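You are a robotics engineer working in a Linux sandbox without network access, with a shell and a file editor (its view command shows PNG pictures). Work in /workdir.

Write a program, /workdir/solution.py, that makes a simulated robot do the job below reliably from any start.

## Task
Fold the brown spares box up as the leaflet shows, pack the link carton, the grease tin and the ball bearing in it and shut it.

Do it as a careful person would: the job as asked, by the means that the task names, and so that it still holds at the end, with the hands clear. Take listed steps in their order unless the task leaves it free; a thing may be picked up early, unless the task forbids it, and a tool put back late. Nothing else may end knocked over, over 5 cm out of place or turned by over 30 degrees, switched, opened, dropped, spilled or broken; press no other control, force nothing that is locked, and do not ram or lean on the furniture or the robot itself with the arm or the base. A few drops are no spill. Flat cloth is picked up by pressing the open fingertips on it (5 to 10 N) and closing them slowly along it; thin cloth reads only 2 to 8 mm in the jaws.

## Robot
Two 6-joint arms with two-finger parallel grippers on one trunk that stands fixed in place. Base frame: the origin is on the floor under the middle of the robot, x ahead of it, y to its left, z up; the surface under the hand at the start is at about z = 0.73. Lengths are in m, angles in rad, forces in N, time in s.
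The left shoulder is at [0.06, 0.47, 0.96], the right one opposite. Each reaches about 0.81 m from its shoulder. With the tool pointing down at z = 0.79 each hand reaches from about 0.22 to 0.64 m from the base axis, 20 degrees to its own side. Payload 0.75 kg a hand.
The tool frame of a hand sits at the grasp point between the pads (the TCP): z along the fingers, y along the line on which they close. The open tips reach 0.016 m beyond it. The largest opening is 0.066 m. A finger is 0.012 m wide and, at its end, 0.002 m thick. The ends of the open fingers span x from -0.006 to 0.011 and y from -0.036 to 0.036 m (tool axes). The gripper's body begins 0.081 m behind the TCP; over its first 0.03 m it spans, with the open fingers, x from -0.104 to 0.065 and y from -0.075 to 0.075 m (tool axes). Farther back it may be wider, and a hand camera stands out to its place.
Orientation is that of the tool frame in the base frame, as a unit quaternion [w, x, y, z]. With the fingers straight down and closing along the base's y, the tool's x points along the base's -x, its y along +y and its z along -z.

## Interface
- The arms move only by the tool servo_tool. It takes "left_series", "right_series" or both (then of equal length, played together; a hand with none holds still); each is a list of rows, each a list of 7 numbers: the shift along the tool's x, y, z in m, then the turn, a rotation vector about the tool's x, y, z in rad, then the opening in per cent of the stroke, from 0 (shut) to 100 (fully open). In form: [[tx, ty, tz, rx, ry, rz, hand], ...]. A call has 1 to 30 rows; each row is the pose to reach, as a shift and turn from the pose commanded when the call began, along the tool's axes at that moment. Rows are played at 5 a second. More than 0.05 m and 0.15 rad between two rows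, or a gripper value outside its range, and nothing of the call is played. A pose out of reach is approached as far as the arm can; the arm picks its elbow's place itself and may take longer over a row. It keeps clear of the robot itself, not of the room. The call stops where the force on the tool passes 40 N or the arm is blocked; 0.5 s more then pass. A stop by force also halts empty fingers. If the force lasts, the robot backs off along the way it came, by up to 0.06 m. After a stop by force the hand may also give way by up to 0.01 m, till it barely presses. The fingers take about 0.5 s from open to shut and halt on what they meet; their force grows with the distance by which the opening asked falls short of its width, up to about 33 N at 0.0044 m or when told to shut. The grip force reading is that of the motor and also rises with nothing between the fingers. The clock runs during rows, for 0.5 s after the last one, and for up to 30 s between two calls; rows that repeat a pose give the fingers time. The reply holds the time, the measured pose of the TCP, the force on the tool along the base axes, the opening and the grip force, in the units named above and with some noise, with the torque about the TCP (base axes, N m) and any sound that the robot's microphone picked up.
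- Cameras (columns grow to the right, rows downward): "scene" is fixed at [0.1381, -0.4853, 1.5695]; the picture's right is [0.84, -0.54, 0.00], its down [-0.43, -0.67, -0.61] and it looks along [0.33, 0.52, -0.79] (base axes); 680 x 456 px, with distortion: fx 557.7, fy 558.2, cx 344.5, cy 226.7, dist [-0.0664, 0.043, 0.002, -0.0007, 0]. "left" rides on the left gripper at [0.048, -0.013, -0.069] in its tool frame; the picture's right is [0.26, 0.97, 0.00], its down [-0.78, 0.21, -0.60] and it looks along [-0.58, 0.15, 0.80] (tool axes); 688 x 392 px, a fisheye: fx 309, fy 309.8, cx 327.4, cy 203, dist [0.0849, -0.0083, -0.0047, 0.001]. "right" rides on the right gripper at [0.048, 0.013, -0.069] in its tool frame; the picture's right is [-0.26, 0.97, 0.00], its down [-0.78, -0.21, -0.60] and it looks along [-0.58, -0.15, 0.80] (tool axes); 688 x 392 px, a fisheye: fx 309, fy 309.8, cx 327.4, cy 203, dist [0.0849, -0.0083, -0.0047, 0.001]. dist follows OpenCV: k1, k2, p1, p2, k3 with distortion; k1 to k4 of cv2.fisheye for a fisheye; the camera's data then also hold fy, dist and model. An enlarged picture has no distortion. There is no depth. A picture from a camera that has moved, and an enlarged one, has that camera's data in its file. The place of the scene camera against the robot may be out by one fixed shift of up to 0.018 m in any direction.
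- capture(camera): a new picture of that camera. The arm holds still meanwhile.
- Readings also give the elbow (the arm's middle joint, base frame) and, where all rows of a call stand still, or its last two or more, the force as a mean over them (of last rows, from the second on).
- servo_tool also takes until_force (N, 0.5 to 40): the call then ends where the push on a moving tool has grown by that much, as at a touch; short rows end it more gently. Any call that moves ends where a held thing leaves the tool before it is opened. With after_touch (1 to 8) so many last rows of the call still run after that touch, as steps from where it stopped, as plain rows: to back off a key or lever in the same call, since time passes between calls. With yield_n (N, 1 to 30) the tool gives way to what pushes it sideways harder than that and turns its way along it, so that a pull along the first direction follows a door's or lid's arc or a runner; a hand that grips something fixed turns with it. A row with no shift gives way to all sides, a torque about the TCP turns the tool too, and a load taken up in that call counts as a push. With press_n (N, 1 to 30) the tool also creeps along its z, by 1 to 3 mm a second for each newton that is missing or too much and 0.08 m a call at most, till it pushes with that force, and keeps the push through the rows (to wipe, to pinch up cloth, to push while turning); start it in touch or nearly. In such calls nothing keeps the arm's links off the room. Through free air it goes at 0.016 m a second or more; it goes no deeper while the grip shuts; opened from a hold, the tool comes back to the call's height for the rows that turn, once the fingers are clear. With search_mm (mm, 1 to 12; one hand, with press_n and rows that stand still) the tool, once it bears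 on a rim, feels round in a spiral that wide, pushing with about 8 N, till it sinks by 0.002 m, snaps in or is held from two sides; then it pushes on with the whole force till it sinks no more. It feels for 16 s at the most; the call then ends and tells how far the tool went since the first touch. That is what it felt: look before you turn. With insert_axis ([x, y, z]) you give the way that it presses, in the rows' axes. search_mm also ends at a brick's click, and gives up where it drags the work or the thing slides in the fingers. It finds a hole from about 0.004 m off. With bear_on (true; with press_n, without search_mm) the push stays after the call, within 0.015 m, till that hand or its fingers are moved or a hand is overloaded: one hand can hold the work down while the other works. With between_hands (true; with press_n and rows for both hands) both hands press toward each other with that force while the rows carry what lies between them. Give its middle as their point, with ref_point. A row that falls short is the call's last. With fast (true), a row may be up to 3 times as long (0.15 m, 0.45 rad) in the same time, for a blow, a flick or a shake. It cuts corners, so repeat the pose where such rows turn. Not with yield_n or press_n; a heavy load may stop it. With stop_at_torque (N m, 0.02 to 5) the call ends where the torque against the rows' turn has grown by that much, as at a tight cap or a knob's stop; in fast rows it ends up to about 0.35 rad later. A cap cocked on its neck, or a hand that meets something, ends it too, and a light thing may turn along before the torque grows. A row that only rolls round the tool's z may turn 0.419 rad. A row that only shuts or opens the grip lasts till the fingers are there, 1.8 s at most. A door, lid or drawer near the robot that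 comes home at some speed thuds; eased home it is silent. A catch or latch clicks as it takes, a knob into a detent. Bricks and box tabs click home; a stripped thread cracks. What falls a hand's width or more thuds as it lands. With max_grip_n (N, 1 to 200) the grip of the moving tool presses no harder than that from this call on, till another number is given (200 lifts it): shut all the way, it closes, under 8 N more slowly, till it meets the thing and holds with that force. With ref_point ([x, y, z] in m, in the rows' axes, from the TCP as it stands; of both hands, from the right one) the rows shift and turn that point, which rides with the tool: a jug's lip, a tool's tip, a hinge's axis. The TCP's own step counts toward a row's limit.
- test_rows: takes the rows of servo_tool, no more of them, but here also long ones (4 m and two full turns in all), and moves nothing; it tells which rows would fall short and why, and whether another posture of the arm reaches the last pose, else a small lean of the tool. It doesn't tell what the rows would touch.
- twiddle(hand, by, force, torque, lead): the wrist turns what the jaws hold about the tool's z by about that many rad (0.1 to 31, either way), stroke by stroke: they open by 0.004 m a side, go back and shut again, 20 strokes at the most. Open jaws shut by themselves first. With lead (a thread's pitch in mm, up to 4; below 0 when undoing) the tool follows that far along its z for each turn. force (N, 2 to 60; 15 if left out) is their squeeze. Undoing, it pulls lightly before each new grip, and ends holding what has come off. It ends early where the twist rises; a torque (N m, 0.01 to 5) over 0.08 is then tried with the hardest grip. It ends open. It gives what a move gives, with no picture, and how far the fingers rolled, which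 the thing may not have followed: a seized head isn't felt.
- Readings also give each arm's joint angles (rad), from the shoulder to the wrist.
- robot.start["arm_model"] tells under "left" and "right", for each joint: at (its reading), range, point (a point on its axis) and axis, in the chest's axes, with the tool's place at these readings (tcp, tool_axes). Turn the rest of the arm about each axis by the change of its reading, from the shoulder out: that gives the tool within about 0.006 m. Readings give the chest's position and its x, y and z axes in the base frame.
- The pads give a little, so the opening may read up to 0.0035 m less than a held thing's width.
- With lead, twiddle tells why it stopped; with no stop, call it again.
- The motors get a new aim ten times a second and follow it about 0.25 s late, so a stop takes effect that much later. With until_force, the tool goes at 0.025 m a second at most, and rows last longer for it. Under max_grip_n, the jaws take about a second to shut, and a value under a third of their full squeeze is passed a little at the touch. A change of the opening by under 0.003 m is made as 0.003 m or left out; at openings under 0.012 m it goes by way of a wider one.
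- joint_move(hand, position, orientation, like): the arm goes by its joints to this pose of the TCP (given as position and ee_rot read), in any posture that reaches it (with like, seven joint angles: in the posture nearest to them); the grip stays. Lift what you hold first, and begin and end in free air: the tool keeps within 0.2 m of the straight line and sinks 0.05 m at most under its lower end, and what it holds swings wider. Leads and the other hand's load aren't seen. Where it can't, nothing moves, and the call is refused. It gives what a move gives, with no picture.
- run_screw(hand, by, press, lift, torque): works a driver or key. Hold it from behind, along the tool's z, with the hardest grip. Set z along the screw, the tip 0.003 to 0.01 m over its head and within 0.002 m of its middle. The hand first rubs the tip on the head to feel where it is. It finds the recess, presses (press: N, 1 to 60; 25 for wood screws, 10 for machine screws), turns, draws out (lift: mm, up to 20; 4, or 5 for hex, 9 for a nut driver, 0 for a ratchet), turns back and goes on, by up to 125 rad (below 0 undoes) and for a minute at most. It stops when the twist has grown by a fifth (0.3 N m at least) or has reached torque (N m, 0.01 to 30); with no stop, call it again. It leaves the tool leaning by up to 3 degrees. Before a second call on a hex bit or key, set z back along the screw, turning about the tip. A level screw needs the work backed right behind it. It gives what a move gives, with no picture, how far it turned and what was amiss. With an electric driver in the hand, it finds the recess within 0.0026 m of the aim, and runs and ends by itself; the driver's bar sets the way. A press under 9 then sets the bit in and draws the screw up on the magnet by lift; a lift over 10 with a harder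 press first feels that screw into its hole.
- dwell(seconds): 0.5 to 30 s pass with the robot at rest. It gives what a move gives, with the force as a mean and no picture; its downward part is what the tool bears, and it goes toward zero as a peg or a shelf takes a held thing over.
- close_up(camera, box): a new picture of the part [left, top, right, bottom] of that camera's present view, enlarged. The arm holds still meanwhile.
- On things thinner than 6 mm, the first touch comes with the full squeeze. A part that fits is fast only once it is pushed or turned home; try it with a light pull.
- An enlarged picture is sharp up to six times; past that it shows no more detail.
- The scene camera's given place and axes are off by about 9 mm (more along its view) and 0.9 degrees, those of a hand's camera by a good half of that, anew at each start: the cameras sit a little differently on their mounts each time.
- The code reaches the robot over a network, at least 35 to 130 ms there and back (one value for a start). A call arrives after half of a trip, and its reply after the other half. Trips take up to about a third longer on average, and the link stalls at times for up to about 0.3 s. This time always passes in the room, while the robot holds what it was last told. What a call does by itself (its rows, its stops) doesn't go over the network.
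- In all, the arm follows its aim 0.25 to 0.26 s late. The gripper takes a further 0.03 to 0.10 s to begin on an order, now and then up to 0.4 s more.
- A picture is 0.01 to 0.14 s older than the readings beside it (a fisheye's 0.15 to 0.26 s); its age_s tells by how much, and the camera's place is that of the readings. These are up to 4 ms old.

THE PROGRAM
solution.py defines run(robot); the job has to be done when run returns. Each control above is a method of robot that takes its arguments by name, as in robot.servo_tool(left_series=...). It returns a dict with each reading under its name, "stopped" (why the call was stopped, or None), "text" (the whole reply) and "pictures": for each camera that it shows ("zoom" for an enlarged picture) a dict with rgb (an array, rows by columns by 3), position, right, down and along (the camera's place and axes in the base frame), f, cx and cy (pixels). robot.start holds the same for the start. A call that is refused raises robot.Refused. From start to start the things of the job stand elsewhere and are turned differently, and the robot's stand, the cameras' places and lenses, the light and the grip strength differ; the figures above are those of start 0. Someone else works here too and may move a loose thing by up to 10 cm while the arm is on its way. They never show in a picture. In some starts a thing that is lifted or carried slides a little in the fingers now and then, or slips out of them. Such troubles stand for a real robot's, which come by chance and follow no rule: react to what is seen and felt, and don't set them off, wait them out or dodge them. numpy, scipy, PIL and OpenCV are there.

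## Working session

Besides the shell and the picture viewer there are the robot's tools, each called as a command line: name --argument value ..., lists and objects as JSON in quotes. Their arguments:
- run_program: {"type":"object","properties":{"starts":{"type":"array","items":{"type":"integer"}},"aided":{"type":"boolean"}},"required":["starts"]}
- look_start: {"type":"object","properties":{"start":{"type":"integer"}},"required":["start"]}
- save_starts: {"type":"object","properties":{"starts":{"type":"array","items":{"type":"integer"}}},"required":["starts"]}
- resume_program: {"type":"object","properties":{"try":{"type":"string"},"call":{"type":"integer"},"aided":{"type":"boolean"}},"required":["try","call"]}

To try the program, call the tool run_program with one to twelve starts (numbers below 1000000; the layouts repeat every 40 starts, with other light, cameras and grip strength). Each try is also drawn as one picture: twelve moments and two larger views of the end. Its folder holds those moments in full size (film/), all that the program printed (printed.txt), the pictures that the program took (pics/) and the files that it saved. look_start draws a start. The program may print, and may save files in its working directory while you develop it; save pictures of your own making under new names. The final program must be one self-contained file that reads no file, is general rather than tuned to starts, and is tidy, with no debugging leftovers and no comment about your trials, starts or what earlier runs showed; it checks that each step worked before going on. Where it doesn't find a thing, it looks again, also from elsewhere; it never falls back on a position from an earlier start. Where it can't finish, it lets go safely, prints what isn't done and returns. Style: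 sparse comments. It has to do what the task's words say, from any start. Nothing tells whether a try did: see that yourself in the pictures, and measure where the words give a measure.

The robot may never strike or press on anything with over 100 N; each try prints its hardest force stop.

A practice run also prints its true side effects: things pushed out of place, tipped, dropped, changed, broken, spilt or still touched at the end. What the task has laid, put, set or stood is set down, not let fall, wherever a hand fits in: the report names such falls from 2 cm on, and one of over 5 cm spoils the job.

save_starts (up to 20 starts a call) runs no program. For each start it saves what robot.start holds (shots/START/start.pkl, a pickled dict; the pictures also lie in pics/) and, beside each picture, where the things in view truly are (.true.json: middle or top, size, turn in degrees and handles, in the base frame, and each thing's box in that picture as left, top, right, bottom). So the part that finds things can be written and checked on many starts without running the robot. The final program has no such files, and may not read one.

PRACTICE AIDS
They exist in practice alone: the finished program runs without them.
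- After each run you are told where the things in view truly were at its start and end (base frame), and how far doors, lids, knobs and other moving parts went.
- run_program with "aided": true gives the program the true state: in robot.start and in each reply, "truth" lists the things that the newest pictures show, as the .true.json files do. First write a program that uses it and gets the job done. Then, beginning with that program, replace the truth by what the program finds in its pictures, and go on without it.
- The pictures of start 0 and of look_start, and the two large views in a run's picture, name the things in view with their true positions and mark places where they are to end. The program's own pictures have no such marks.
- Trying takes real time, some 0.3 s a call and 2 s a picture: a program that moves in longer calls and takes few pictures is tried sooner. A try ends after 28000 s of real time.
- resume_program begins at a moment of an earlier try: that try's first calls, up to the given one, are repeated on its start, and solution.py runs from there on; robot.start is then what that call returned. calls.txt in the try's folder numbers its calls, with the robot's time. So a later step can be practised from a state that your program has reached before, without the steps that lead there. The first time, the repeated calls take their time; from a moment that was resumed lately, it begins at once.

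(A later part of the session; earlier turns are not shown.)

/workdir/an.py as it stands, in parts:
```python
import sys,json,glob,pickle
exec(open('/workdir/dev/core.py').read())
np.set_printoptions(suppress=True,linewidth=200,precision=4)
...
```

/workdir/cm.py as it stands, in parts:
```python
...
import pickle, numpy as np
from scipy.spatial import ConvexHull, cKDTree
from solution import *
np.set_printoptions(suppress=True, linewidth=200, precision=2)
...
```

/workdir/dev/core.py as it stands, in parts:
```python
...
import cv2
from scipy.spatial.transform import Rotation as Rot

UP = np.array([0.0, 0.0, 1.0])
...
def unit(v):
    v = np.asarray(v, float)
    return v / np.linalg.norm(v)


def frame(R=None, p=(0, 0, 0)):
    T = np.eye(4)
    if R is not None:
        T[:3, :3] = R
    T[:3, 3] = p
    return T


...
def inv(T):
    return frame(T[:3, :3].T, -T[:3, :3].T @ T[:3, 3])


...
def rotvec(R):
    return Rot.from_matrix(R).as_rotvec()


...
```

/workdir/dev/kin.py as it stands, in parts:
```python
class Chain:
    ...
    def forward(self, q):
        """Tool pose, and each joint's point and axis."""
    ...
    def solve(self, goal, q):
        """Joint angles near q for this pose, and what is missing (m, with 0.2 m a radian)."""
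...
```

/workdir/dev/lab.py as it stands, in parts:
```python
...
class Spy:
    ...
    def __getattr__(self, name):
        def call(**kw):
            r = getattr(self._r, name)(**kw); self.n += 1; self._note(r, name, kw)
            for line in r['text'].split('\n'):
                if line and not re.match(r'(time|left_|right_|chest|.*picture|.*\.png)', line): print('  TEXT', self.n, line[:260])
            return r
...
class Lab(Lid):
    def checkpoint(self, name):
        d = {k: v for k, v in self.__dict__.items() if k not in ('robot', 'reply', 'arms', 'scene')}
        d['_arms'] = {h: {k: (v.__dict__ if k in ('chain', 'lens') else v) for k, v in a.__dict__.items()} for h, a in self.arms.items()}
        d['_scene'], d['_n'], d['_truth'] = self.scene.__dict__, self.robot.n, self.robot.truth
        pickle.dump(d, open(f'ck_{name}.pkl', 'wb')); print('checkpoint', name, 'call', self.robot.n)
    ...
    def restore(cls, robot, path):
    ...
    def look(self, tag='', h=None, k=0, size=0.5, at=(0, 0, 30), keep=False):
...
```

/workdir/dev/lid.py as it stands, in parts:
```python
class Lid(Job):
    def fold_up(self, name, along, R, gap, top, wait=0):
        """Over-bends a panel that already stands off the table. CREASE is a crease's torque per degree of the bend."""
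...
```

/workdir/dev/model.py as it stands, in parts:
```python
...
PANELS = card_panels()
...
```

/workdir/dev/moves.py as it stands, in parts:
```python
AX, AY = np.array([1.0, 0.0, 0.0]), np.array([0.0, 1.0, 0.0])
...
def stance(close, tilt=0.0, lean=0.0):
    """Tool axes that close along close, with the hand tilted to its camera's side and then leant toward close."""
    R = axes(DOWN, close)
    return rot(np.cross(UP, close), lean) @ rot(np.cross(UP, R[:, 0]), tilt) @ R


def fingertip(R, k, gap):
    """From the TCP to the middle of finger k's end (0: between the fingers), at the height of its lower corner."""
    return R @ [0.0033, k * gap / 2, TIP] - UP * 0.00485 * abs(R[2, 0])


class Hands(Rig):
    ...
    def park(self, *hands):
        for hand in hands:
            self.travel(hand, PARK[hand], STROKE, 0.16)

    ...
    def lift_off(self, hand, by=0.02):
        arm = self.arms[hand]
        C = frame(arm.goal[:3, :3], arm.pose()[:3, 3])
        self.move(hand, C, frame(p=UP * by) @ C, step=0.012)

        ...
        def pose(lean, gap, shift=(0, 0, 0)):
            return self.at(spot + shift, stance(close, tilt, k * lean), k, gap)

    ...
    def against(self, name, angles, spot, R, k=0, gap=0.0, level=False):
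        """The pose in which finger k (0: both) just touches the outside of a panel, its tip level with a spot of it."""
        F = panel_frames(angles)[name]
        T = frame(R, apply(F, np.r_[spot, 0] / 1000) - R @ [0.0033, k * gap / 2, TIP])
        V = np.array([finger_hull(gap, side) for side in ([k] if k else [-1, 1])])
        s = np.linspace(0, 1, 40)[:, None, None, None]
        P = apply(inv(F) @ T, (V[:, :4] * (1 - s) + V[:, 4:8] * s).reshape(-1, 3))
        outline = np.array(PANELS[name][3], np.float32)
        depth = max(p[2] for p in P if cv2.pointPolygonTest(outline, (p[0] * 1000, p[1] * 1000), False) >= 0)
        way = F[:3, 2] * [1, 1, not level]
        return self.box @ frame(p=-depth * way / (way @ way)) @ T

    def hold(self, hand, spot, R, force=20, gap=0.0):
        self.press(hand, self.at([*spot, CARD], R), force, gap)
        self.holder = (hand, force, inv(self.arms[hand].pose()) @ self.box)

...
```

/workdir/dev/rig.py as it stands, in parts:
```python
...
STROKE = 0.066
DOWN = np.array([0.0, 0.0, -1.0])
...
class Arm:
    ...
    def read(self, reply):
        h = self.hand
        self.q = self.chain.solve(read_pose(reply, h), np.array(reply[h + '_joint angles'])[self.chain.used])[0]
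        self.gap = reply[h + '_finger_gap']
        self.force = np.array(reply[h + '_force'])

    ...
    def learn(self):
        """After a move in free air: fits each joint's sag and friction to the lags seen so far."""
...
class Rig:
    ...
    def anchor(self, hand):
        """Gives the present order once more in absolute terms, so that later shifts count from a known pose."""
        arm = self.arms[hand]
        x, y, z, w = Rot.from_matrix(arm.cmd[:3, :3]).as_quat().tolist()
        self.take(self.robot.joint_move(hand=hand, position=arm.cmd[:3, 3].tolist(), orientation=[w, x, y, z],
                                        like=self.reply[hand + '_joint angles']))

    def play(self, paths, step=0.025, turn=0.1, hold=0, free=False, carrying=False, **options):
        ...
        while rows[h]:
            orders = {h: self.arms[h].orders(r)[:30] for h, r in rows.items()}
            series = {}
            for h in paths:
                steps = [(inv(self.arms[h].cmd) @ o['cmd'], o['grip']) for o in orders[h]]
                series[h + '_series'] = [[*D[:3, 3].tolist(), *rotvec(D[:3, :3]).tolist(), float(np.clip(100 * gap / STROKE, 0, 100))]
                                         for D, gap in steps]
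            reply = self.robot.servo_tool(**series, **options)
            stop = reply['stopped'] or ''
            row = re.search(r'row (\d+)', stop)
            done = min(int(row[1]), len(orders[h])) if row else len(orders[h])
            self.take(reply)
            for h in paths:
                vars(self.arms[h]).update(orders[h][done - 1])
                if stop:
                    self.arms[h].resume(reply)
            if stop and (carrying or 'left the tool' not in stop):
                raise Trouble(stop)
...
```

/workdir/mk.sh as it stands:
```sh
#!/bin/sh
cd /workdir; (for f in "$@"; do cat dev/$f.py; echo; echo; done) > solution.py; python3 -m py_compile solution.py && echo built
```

```bash
cd /workdir && sed -i "s/(time|left_|right_|chest|/(time|left_|right_|chest|.*joints allow|.*times; it has|/" dev/lab.py && cat > dev/e17.py <<'EOF'
def test(g, h, *Ts):
    a = g.arms[h]; rows = []; q = a.q + a.offset
    for T in Ts:
        q, _ = a.chain.solve(T, q); D = inv(a.cmd) @ a.chain.forward(q - a.offset)[0]
        rows.append([*D[:3, 3].tolist(), *rotvec(D[:3, :3]).tolist(), 100])
    return g.robot._r.test_rows(**{h + '_series': rows})['text']
def run(robot):
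    g = Lab.restore(robot, '/workdir/runs/052_start12/ck_wings.pkl')
    a = g.arms['left']; a.lags = [l for l in a.lags if np.abs(l[1]).max() < 0.05]; g.anchor('left'); a.learn()
    def scan(tag):
        for tilt, lean in ((10, -7), (22, -8), (0, 0), (10, 10)):
            out = []
            for y in (0.14, 0.25):
                R = stance(AX, tilt, lean); res = None
                for x in np.arange(0.33, 0.18, -0.01):
                    T = frame(R, np.array([x, y, 0.74]) - fingertip(R, -1, STROKE))
                    t = test(g, 'left', frame(p=UP * 0.1) @ T, T)
                    if 'short' in t: res = (round(x, 2), t[t.find('row'):][:110].replace('\n', ' ')); break
                out.append(res)
            print(tag, tilt, lean, out[0], out[1] and out[1][0])
    print(test(g, 'left', frame(p=DOWN * 0.02) @ a.goal)[:200])
    g.park('right'); scan('parked')
    g.hold('right', (34, 173), stance(AX, -22), 20, 0.045); scan('holding')
EOF
./mk.sh core model vision kin rig calib moves pack job lid lab e17
```

```text
built
```

resume_program --try "052_start12" --call 554 --aided false

```text
start 12: the program ran to its end; ended at 910 s after 199 calls; force stops 0; side effects: spares box lid is still touched; picture: runs/054_start12/film.png
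truly, at the start (base frame, m): brown spares box middle [0.421, 0.032, 0.731], turned -1.0 degrees; link carton middle [0.562, -0.223, 0.739], turned -148.0 degrees; brown spares box inside top [0.421, 0.034, 0.733], turned -1.0 degrees; grease tin middle [0.316, -0.218, 0.739], turned 109.0 degrees; ball bearing middle [0.461, -0.201, 0.739], turned -28.0 degrees; brown spares box left side middle [0.314, 0.034, 0.731], turned to 0.0 degrees (shut 90.0, open 0.0); brown spares box left back ear middle [0.316, 0.145, 0.731], turned to 0.0 degrees (shut 90.0, open 0.0); brown spares box back wall middle [0.423, 0.144, 0.731], turned to -0.0 degrees (shut 90.0, open 0.0); wheel fork middle [0.404, -0.439, 0.751], turned -88.0 degrees; brown spares box left front ear middle [0.312, -0.078, 0.731], turned to -0.0 degrees (shut 90.0, open 0.0); brown spares box left lid wing middle [0.329, 0.255, 0.731], turned to 0.0 degrees (shut 90.0, open 0.0); brown spares box inner wall middle [0.417, -0.136, 0.731], turned to 0.0 degrees (shut 90.0, open 0.0); brown spares box front wall middle [0.418, -0.08, 0.731], turned to -0.0 degrees (shut 90.0, open 0.0); brown spares box lid middle [0.425, 0.25, 0.731], turned to 0.0 degrees (shut 90.0, open 0.0); wheel fork middle [0.274, -0.437, 0.751], turned -92.0 degrees; wheel fork middle [0.404, -0.509, 0.751], turned -93.0 degrees
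truly, at the end (base frame, m): brown spares box middle [0.372, -0.119, 0.732], turned -4.0 degrees; link carton middle [0.377, -0.082, 0.742], turned 173.0 degrees; brown spares box inside top [0.372, -0.118, 0.733], turned -4.0 degrees; grease tin middle [0.338, -0.137, 0.742], turned 103.0 degrees; ball bearing middle [0.407, -0.14, 0.742], turned -32.0 degrees; brown spares box lid middle [0.387, 0.098, 0.731], turned to 0.0 degrees (shut 90.0, open 0.0); brown spares box back wall middle [0.38, -0.008, 0.731], turned to -0.0 degrees (shut 90.0, open 0.0); brown spares box right lid wing middle [0.461, 0.096, 0.751], turned to 100.0 degrees (shut 90.0, open 0.0); brown spares box right back ear middle [0.433, -0.032, 0.756], turned to 72.1 degrees (shut 90.0, open 0.0); brown spares box left back ear middle [0.323, -0.021, 0.756], turned to 65.4 degrees (shut 90.0, open 0.0); brown spares box left lid wing middle [0.293, 0.108, 0.738], turned to 20.9 degrees (shut 90.0, open 0.0); brown spares box lid flap middle [0.394, 0.198, 0.741], turned to 28.6 degrees (shut 90.0, open 0.0); brown spares box right side middle [0.453, -0.125, 0.757], turned to 90.0 degrees (shut 90.0, open 0.0); brown spares box left side middle [0.29, -0.113, 0.757], turned to 90.0 degrees (shut 90.0, open 0.0); brown spares box inner wall middle [0.366, -0.199, 0.757], turned to 90.6 degrees (shut 90.0, open 0.0); brown spares box wall top middle [0.366, -0.203, 0.782], turned to 88.6 degrees (shut 90.0, open 0.0)
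truly, parts that move: brown spares box left side turns from 90 (shut) to 0 (open) degrees: 0 at the start, 0 to 90 on the way, 90 at the end; brown spares box left back ear turns from 90 (shut) to 0 (open) degrees: 0 at the start, 0 to 65.4 on the way, 65.4 at the end; brown spares box back wall turns from 90 (shut) to 0 (open) degrees: -0 at the start, -0 to -0 on the way, -0 at the end; brown spares box left front ear turns from 90 (shut) to 0 (open) degrees: -0 at the start, -0 to 89.6 on the way, 89.6 at the end; brown spares box left lid wing turns from 90 (shut) to 0 (open) degrees: 0 at the start, 0 to 20.9 on the way, 20.9 at the end; brown spares box inner wall turns from 90 (shut) to 0 (open) degrees: 0 at the start, 0 to 90.6 on the way, 90.6 at the end; brown spares box front wall turns from 90 (shut) to 0 (open) degrees: -0 at the start, -0 to 89.4 on the way, 89.4 at the end; brown spares box lid turns from 90 (shut) to 0 (open) degrees: 0 at the start, 0 to 0 on the way, 0 at the end
every row is in reach
parked 10 -7 (np.float64(0.23), "row 2 (row 2: the arm would meet the robot's body; short by 0.016 m and 0.0 rad; no clear posture reaches the ") 0.23
parked 22 -8 (np.float64(0.24), "row 2 (row 2: the arm would meet the robot's body; short by 0.011 m and 0.0 rad; no clear posture reaches the ") 0.23
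parked 0 0 (np.float64(0.22), "row 2 (row 2: the arm would meet the robot's body; short by 0.009 m and 0.0 rad; no clear posture reaches the ") 0.22
parked 10 10 (np.float64(0.2), "row 2 (row 2: the arm would meet the robot's body; short by 0.031 m and 0.0 rad; no clear posture reaches the ") 0.2
holding 10 -7 (np.float64(0.23), "row 2 (row 2: the arm would meet the robot's body; short by 0.016 m and 0.0 rad; no clear posture reaches the ") 0.23
holding 22 -8 (np.float64(0.24), "row 2 (row 2: the arm would meet the robot's body; short by 0.011 m and 0.0 rad; no clear posture reaches the ") 0.23
holding 0 0 (np.float64(0.22), "row 2 (row 2: the arm would meet the robot's body; short by 0.009 m and 0.0 rad; no clear posture reaches the ") 0.22
holding 10 10 (np.float64(0.2), "row 2 (row 2: the arm would meet the robot's body; short by 0.031 m and 0.0 rad; no clear posture reaches the ") 0.2
```

```bash
cd /workdir && python3 - <<'EOF'
s=open('dev/moves.py').read()
old=s[s.index("        outline = np.array(PANELS[name][3], np.float32)"):s.index("    def hold(")]
new='''        way = -unit(F[:3, 2] * [1, 1, not level])
        hull = ConvexHull(np.array(PANELS[name][3]) / 1000).equations
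        faces = np.vstack([np.insert(hull, 2, 0, axis=1), [0, 0, -1, 0]])
        depth = -(P @ faces[:, :3].T + faces[:, 3])
        shift = (depth / np.maximum(faces[:, :3] @ F[:3, :3].T @ way, 1e-6))[depth[:, :-1].min(1) > 0].min(1).max()
        return self.box @ frame(p=shift * way) @ T

'''
s=s.replace(old,new)
open('dev/moves.py','w').write(s)
s=open('dev/core.py').read()
s=s.replace("from scipy.spatial.transform","from scipy.spatial import ConvexHull\nfrom scipy.spatial.transform")
open('dev/core.py','w').write(s)
s=open('dev/rig.py').read()
s=s.replace("""            stop = reply['stopped'] or ''
""","""            short = re.search(r'.*out of reach.*', reply['text'])
            stop = reply['stopped'] or (short[0] if short else '')
""")
open('dev/rig.py','w').write(s)
EOF
cat > dev/e17.py <<'EOF'
def run(robot):
    g = Lab.restore(robot, '/workdir/runs/052_start12/ck_wings.pkl'); g.mute = ('bear', 'side', 'fear', 'top', 'inne', 'fron')
    see = lambda t, **k: g.look(t, size=0.3, at=(0, 240, 10), **k)
    a = g.arms['left']; a.lags = [l for l in a.lags if np.abs(l[1]).max() < 0.05]; g.anchor('left'); a.learn()
    for s, n in ((-1, 'wing-'),):
        g.hold('right', (-22 if s > 0 else 34, 173), stance(AX, -22), 20, 0.045)
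        g.trace = 'l'
        g.fold_up(n, 254, stance(AX, 20 if s > 0 else 10, 7 * s), STROKE, 152, 0)
        g.park('left'); g.lift_off('right'); see(n)
    g.checkpoint('wings')
    g.hold('right', (0, 170), stance(AX, -23), 20, 0.045)
    g.fold_up('flap', 0, stance(AY, 0, 20), 0.04, 160, 2)
    g.park('left', 'right'); see('flap')
    g.checkpoint('flap')
EOF
./mk.sh core model vision kin rig calib moves pack job lid lab e17
```

```text
built
```

resume_program --try "052_start12" --call 554 --aided true

```text
start 12: the program ran to its end; ended at 941 s after 30 calls; force stops 0; side effects: none; picture: runs/055_start12/film.png
truly, at the start (base frame, m): brown spares box middle [0.421, 0.032, 0.731], turned -1.0 degrees; link carton middle [0.562, -0.223, 0.739], turned -148.0 degrees; brown spares box inside top [0.421, 0.034, 0.733], turned -1.0 degrees; grease tin middle [0.316, -0.218, 0.739], turned 109.0 degrees; ball bearing middle [0.461, -0.201, 0.739], turned -28.0 degrees; brown spares box left side middle [0.314, 0.034, 0.731], turned to 0.0 degrees (shut 90.0, open 0.0); brown spares box left back ear middle [0.316, 0.145, 0.731], turned to 0.0 degrees (shut 90.0, open 0.0); brown spares box back wall middle [0.423, 0.144, 0.731], turned to -0.0 degrees (shut 90.0, open 0.0); wheel fork middle [0.404, -0.439, 0.751], turned -88.0 degrees; brown spares box left front ear middle [0.312, -0.078, 0.731], turned to -0.0 degrees (shut 90.0, open 0.0); brown spares box left lid wing middle [0.329, 0.255, 0.731], turned to 0.0 degrees (shut 90.0, open 0.0); brown spares box inner wall middle [0.417, -0.136, 0.731], turned to 0.0 degrees (shut 90.0, open 0.0); brown spares box front wall middle [0.418, -0.08, 0.731], turned to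 -0.0 degrees (shut 90.0, open 0.0); brown spares box lid middle [0.425, 0.25, 0.731], turned to 0.0 degrees (shut 90.0, open 0.0); wheel fork middle [0.274, -0.437, 0.751], turned -92.0 degrees; wheel fork middle [0.404, -0.509, 0.751], turned -93.0 degrees
truly, at the end (base frame, m): brown spares box middle [0.369, -0.126, 0.731], turned -4.0 degrees; link carton middle [0.374, -0.088, 0.742], turned 174.0 degrees; brown spares box inside top [0.369, -0.124, 0.733], turned -4.0 degrees; grease tin middle [0.335, -0.144, 0.742], turned 104.0 degrees; ball bearing middle [0.405, -0.146, 0.742], turned -32.0 degrees; wheel fork middle [0.274, -0.511, 0.751], turned -87.0 degrees; wheel fork middle [0.274, -0.437, 0.751], turned -92.0 degrees; wheel fork middle [0.404, -0.509, 0.751], turned -93.0 degrees; polish bottle middle [0.4, 0.668, 0.77], turned -90.0 degrees; wheel fork middle [0.404, -0.439, 0.751], turned -88.0 degrees; felt wheel middle [0.322, 0.704, 0.739], turned 90.0 degrees; compound bar middle [0.405, 0.739, 0.766], turned -98.0 degrees; felt wheel middle [0.322, 0.787, 0.739], turned 90.0 degrees; brown spares box wall top middle [0.363, -0.209, 0.782], turned to 88.6 degrees (shut 90.0, open 0.0); compound bar middle [0.405, 0.807, 0.766], turned -84.0 degrees; brown spares box front wall middle [0.363, -0.212, 0.757], turned to 89.4 degrees (shut 90.0, open 0.0)
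truly, parts that move: brown spares box left side turns from 90 (shut) to 0 (open) degrees: 0 at the start, 0 to 90 on the way, 90 at the end; brown spares box left back ear turns from 90 (shut) to 0 (open) degrees: 0 at the start, 0 to 65.4 on the way, 65.4 at the end; brown spares box back wall turns from 90 (shut) to 0 (open) degrees: -0 at the start, -0 to -0 on the way, -0 at the end; brown spares box left front ear turns from 90 (shut) to 0 (open) degrees: -0 at the start, -0 to 89.6 on the way, 89.6 at the end; brown spares box left lid wing turns from 90 (shut) to 0 (open) degrees: 0 at the start, 0 to 171.9 on the way, 89.8 at the end; brown spares box inner wall turns from 90 (shut) to 0 (open) degrees: 0 at the start, 0 to 90.6 on the way, 90.6 at the end; brown spares box front wall turns from 90 (shut) to 0 (open) degrees: -0 at the start, -0 to 89.4 on the way, 89.4 at the end; brown spares box lid turns from 90 (shut) to 0 (open) degrees: 0 at the start, 0 to 0 on the way, 0 at the end
   563l -74.9,252.4,27.9 / -9.5,252.2,35.3 g65.9/2 F-8,2,3 d-7,-1,-4 r0.6,0.4,0.1
   564l -50.1,259.0,7.2 / 15.1,260.2,14.6 g65.7/1 F-4,-1,5 d1,5,-11 r0.4,0.7,-1.1
top tip [-50.  259.5   7.2] F [-3.9 -1.1  5.3] gap 66 | flap=29 wing+=100 wing-=172 ??? | off [-0. -0.] 0 
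   566l -94.6,258.0,18.6 / -29.5,257.6,25.5 g65.5/0 F2,-2,-2 d-2,4,-10 r0.9,1.0,0.1
wing-  | flap=29 wing+=98 wing-=90 ??? | off [-1.  0.] 0 
checkpoint wings call 569
   577l -1.8,256.5,38.4 / -1.8,294.5,24.9 g40.3/2 F-1,6,-0 d-1,3,-5 r-0.4,0.5,-0.1
   578l -8.9,232.3,20.9 / -8.6,269.9,7.6 g39.9/1 F-5,9,22 d-9,-2,-6 r-0.5,1.2,0.3
top tip [ -8.9 270.    7.6] F [-6.1 10.  23.1] gap 40 | flap=172 wing+=98 wing-=90 ??? | off [-1. -0.] 0 
   581l -5.0,271.0,33.7 / -5.2,308.6,20.5 g39.9/0 F2,-2,-1 d-5,-1,-9 r-0.7,1.4,-0.3
flap  |  ??????????? | off [-2. -7.] 0 
checkpoint flap call 584
```

```bash
cd /workdir && ls && wc -l dev/*.py && cat mk.sh && ls runs | tail -20
```

```text
__pycache__
an.py
cm.py
dev
fit_finger.py
fit_outline.py
kt.py
mk.sh
mont.py
pics
runs
shots
solution.py
start0
t1.py
t2.py
t3.py
t4.py
t5.py
  122 dev/calib.py
  115 dev/core.py
   20 dev/e1.py
   18 dev/e10.py
   17 dev/e11.py
   23 dev/e12.py
   23 dev/e13.py
   24 dev/e14.py
   22 dev/e15.py
   10 dev/e16.py
   14 dev/e17.py
   18 dev/e2.py
   24 dev/e3.py
   35 dev/e4.py
    7 dev/e5.py
   19 dev/e6.py
   22 dev/e7.py
   15 dev/e8.py
   12 dev/e9.py
  110 dev/job.py
   42 dev/kin.py
   79 dev/lab.py
   21 dev/lid.py
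   79 dev/model.py
  131 dev/moves.py
   34 dev/pack.py
  149 dev/rig.py
  102 dev/rig0.py
   63 dev/rig1.py
  128 dev/rig2.py
  196 dev/vision.py
 1694 total
#!/bin/sh
cd /workdir; (for f in "$@"; do cat dev/$f.py; echo; echo; done) > solution.py; python3 -m py_compile solution.py && echo built
036_start12
037_start12
038_start12
039_start12
040_start12
041_start12
042_start12
043_start12
044_start12
045_start12
046_start12
047_start12
048_start12
049_start12
050_start12
051_start12
052_start12
053_start12
054_start12
055_start12
```

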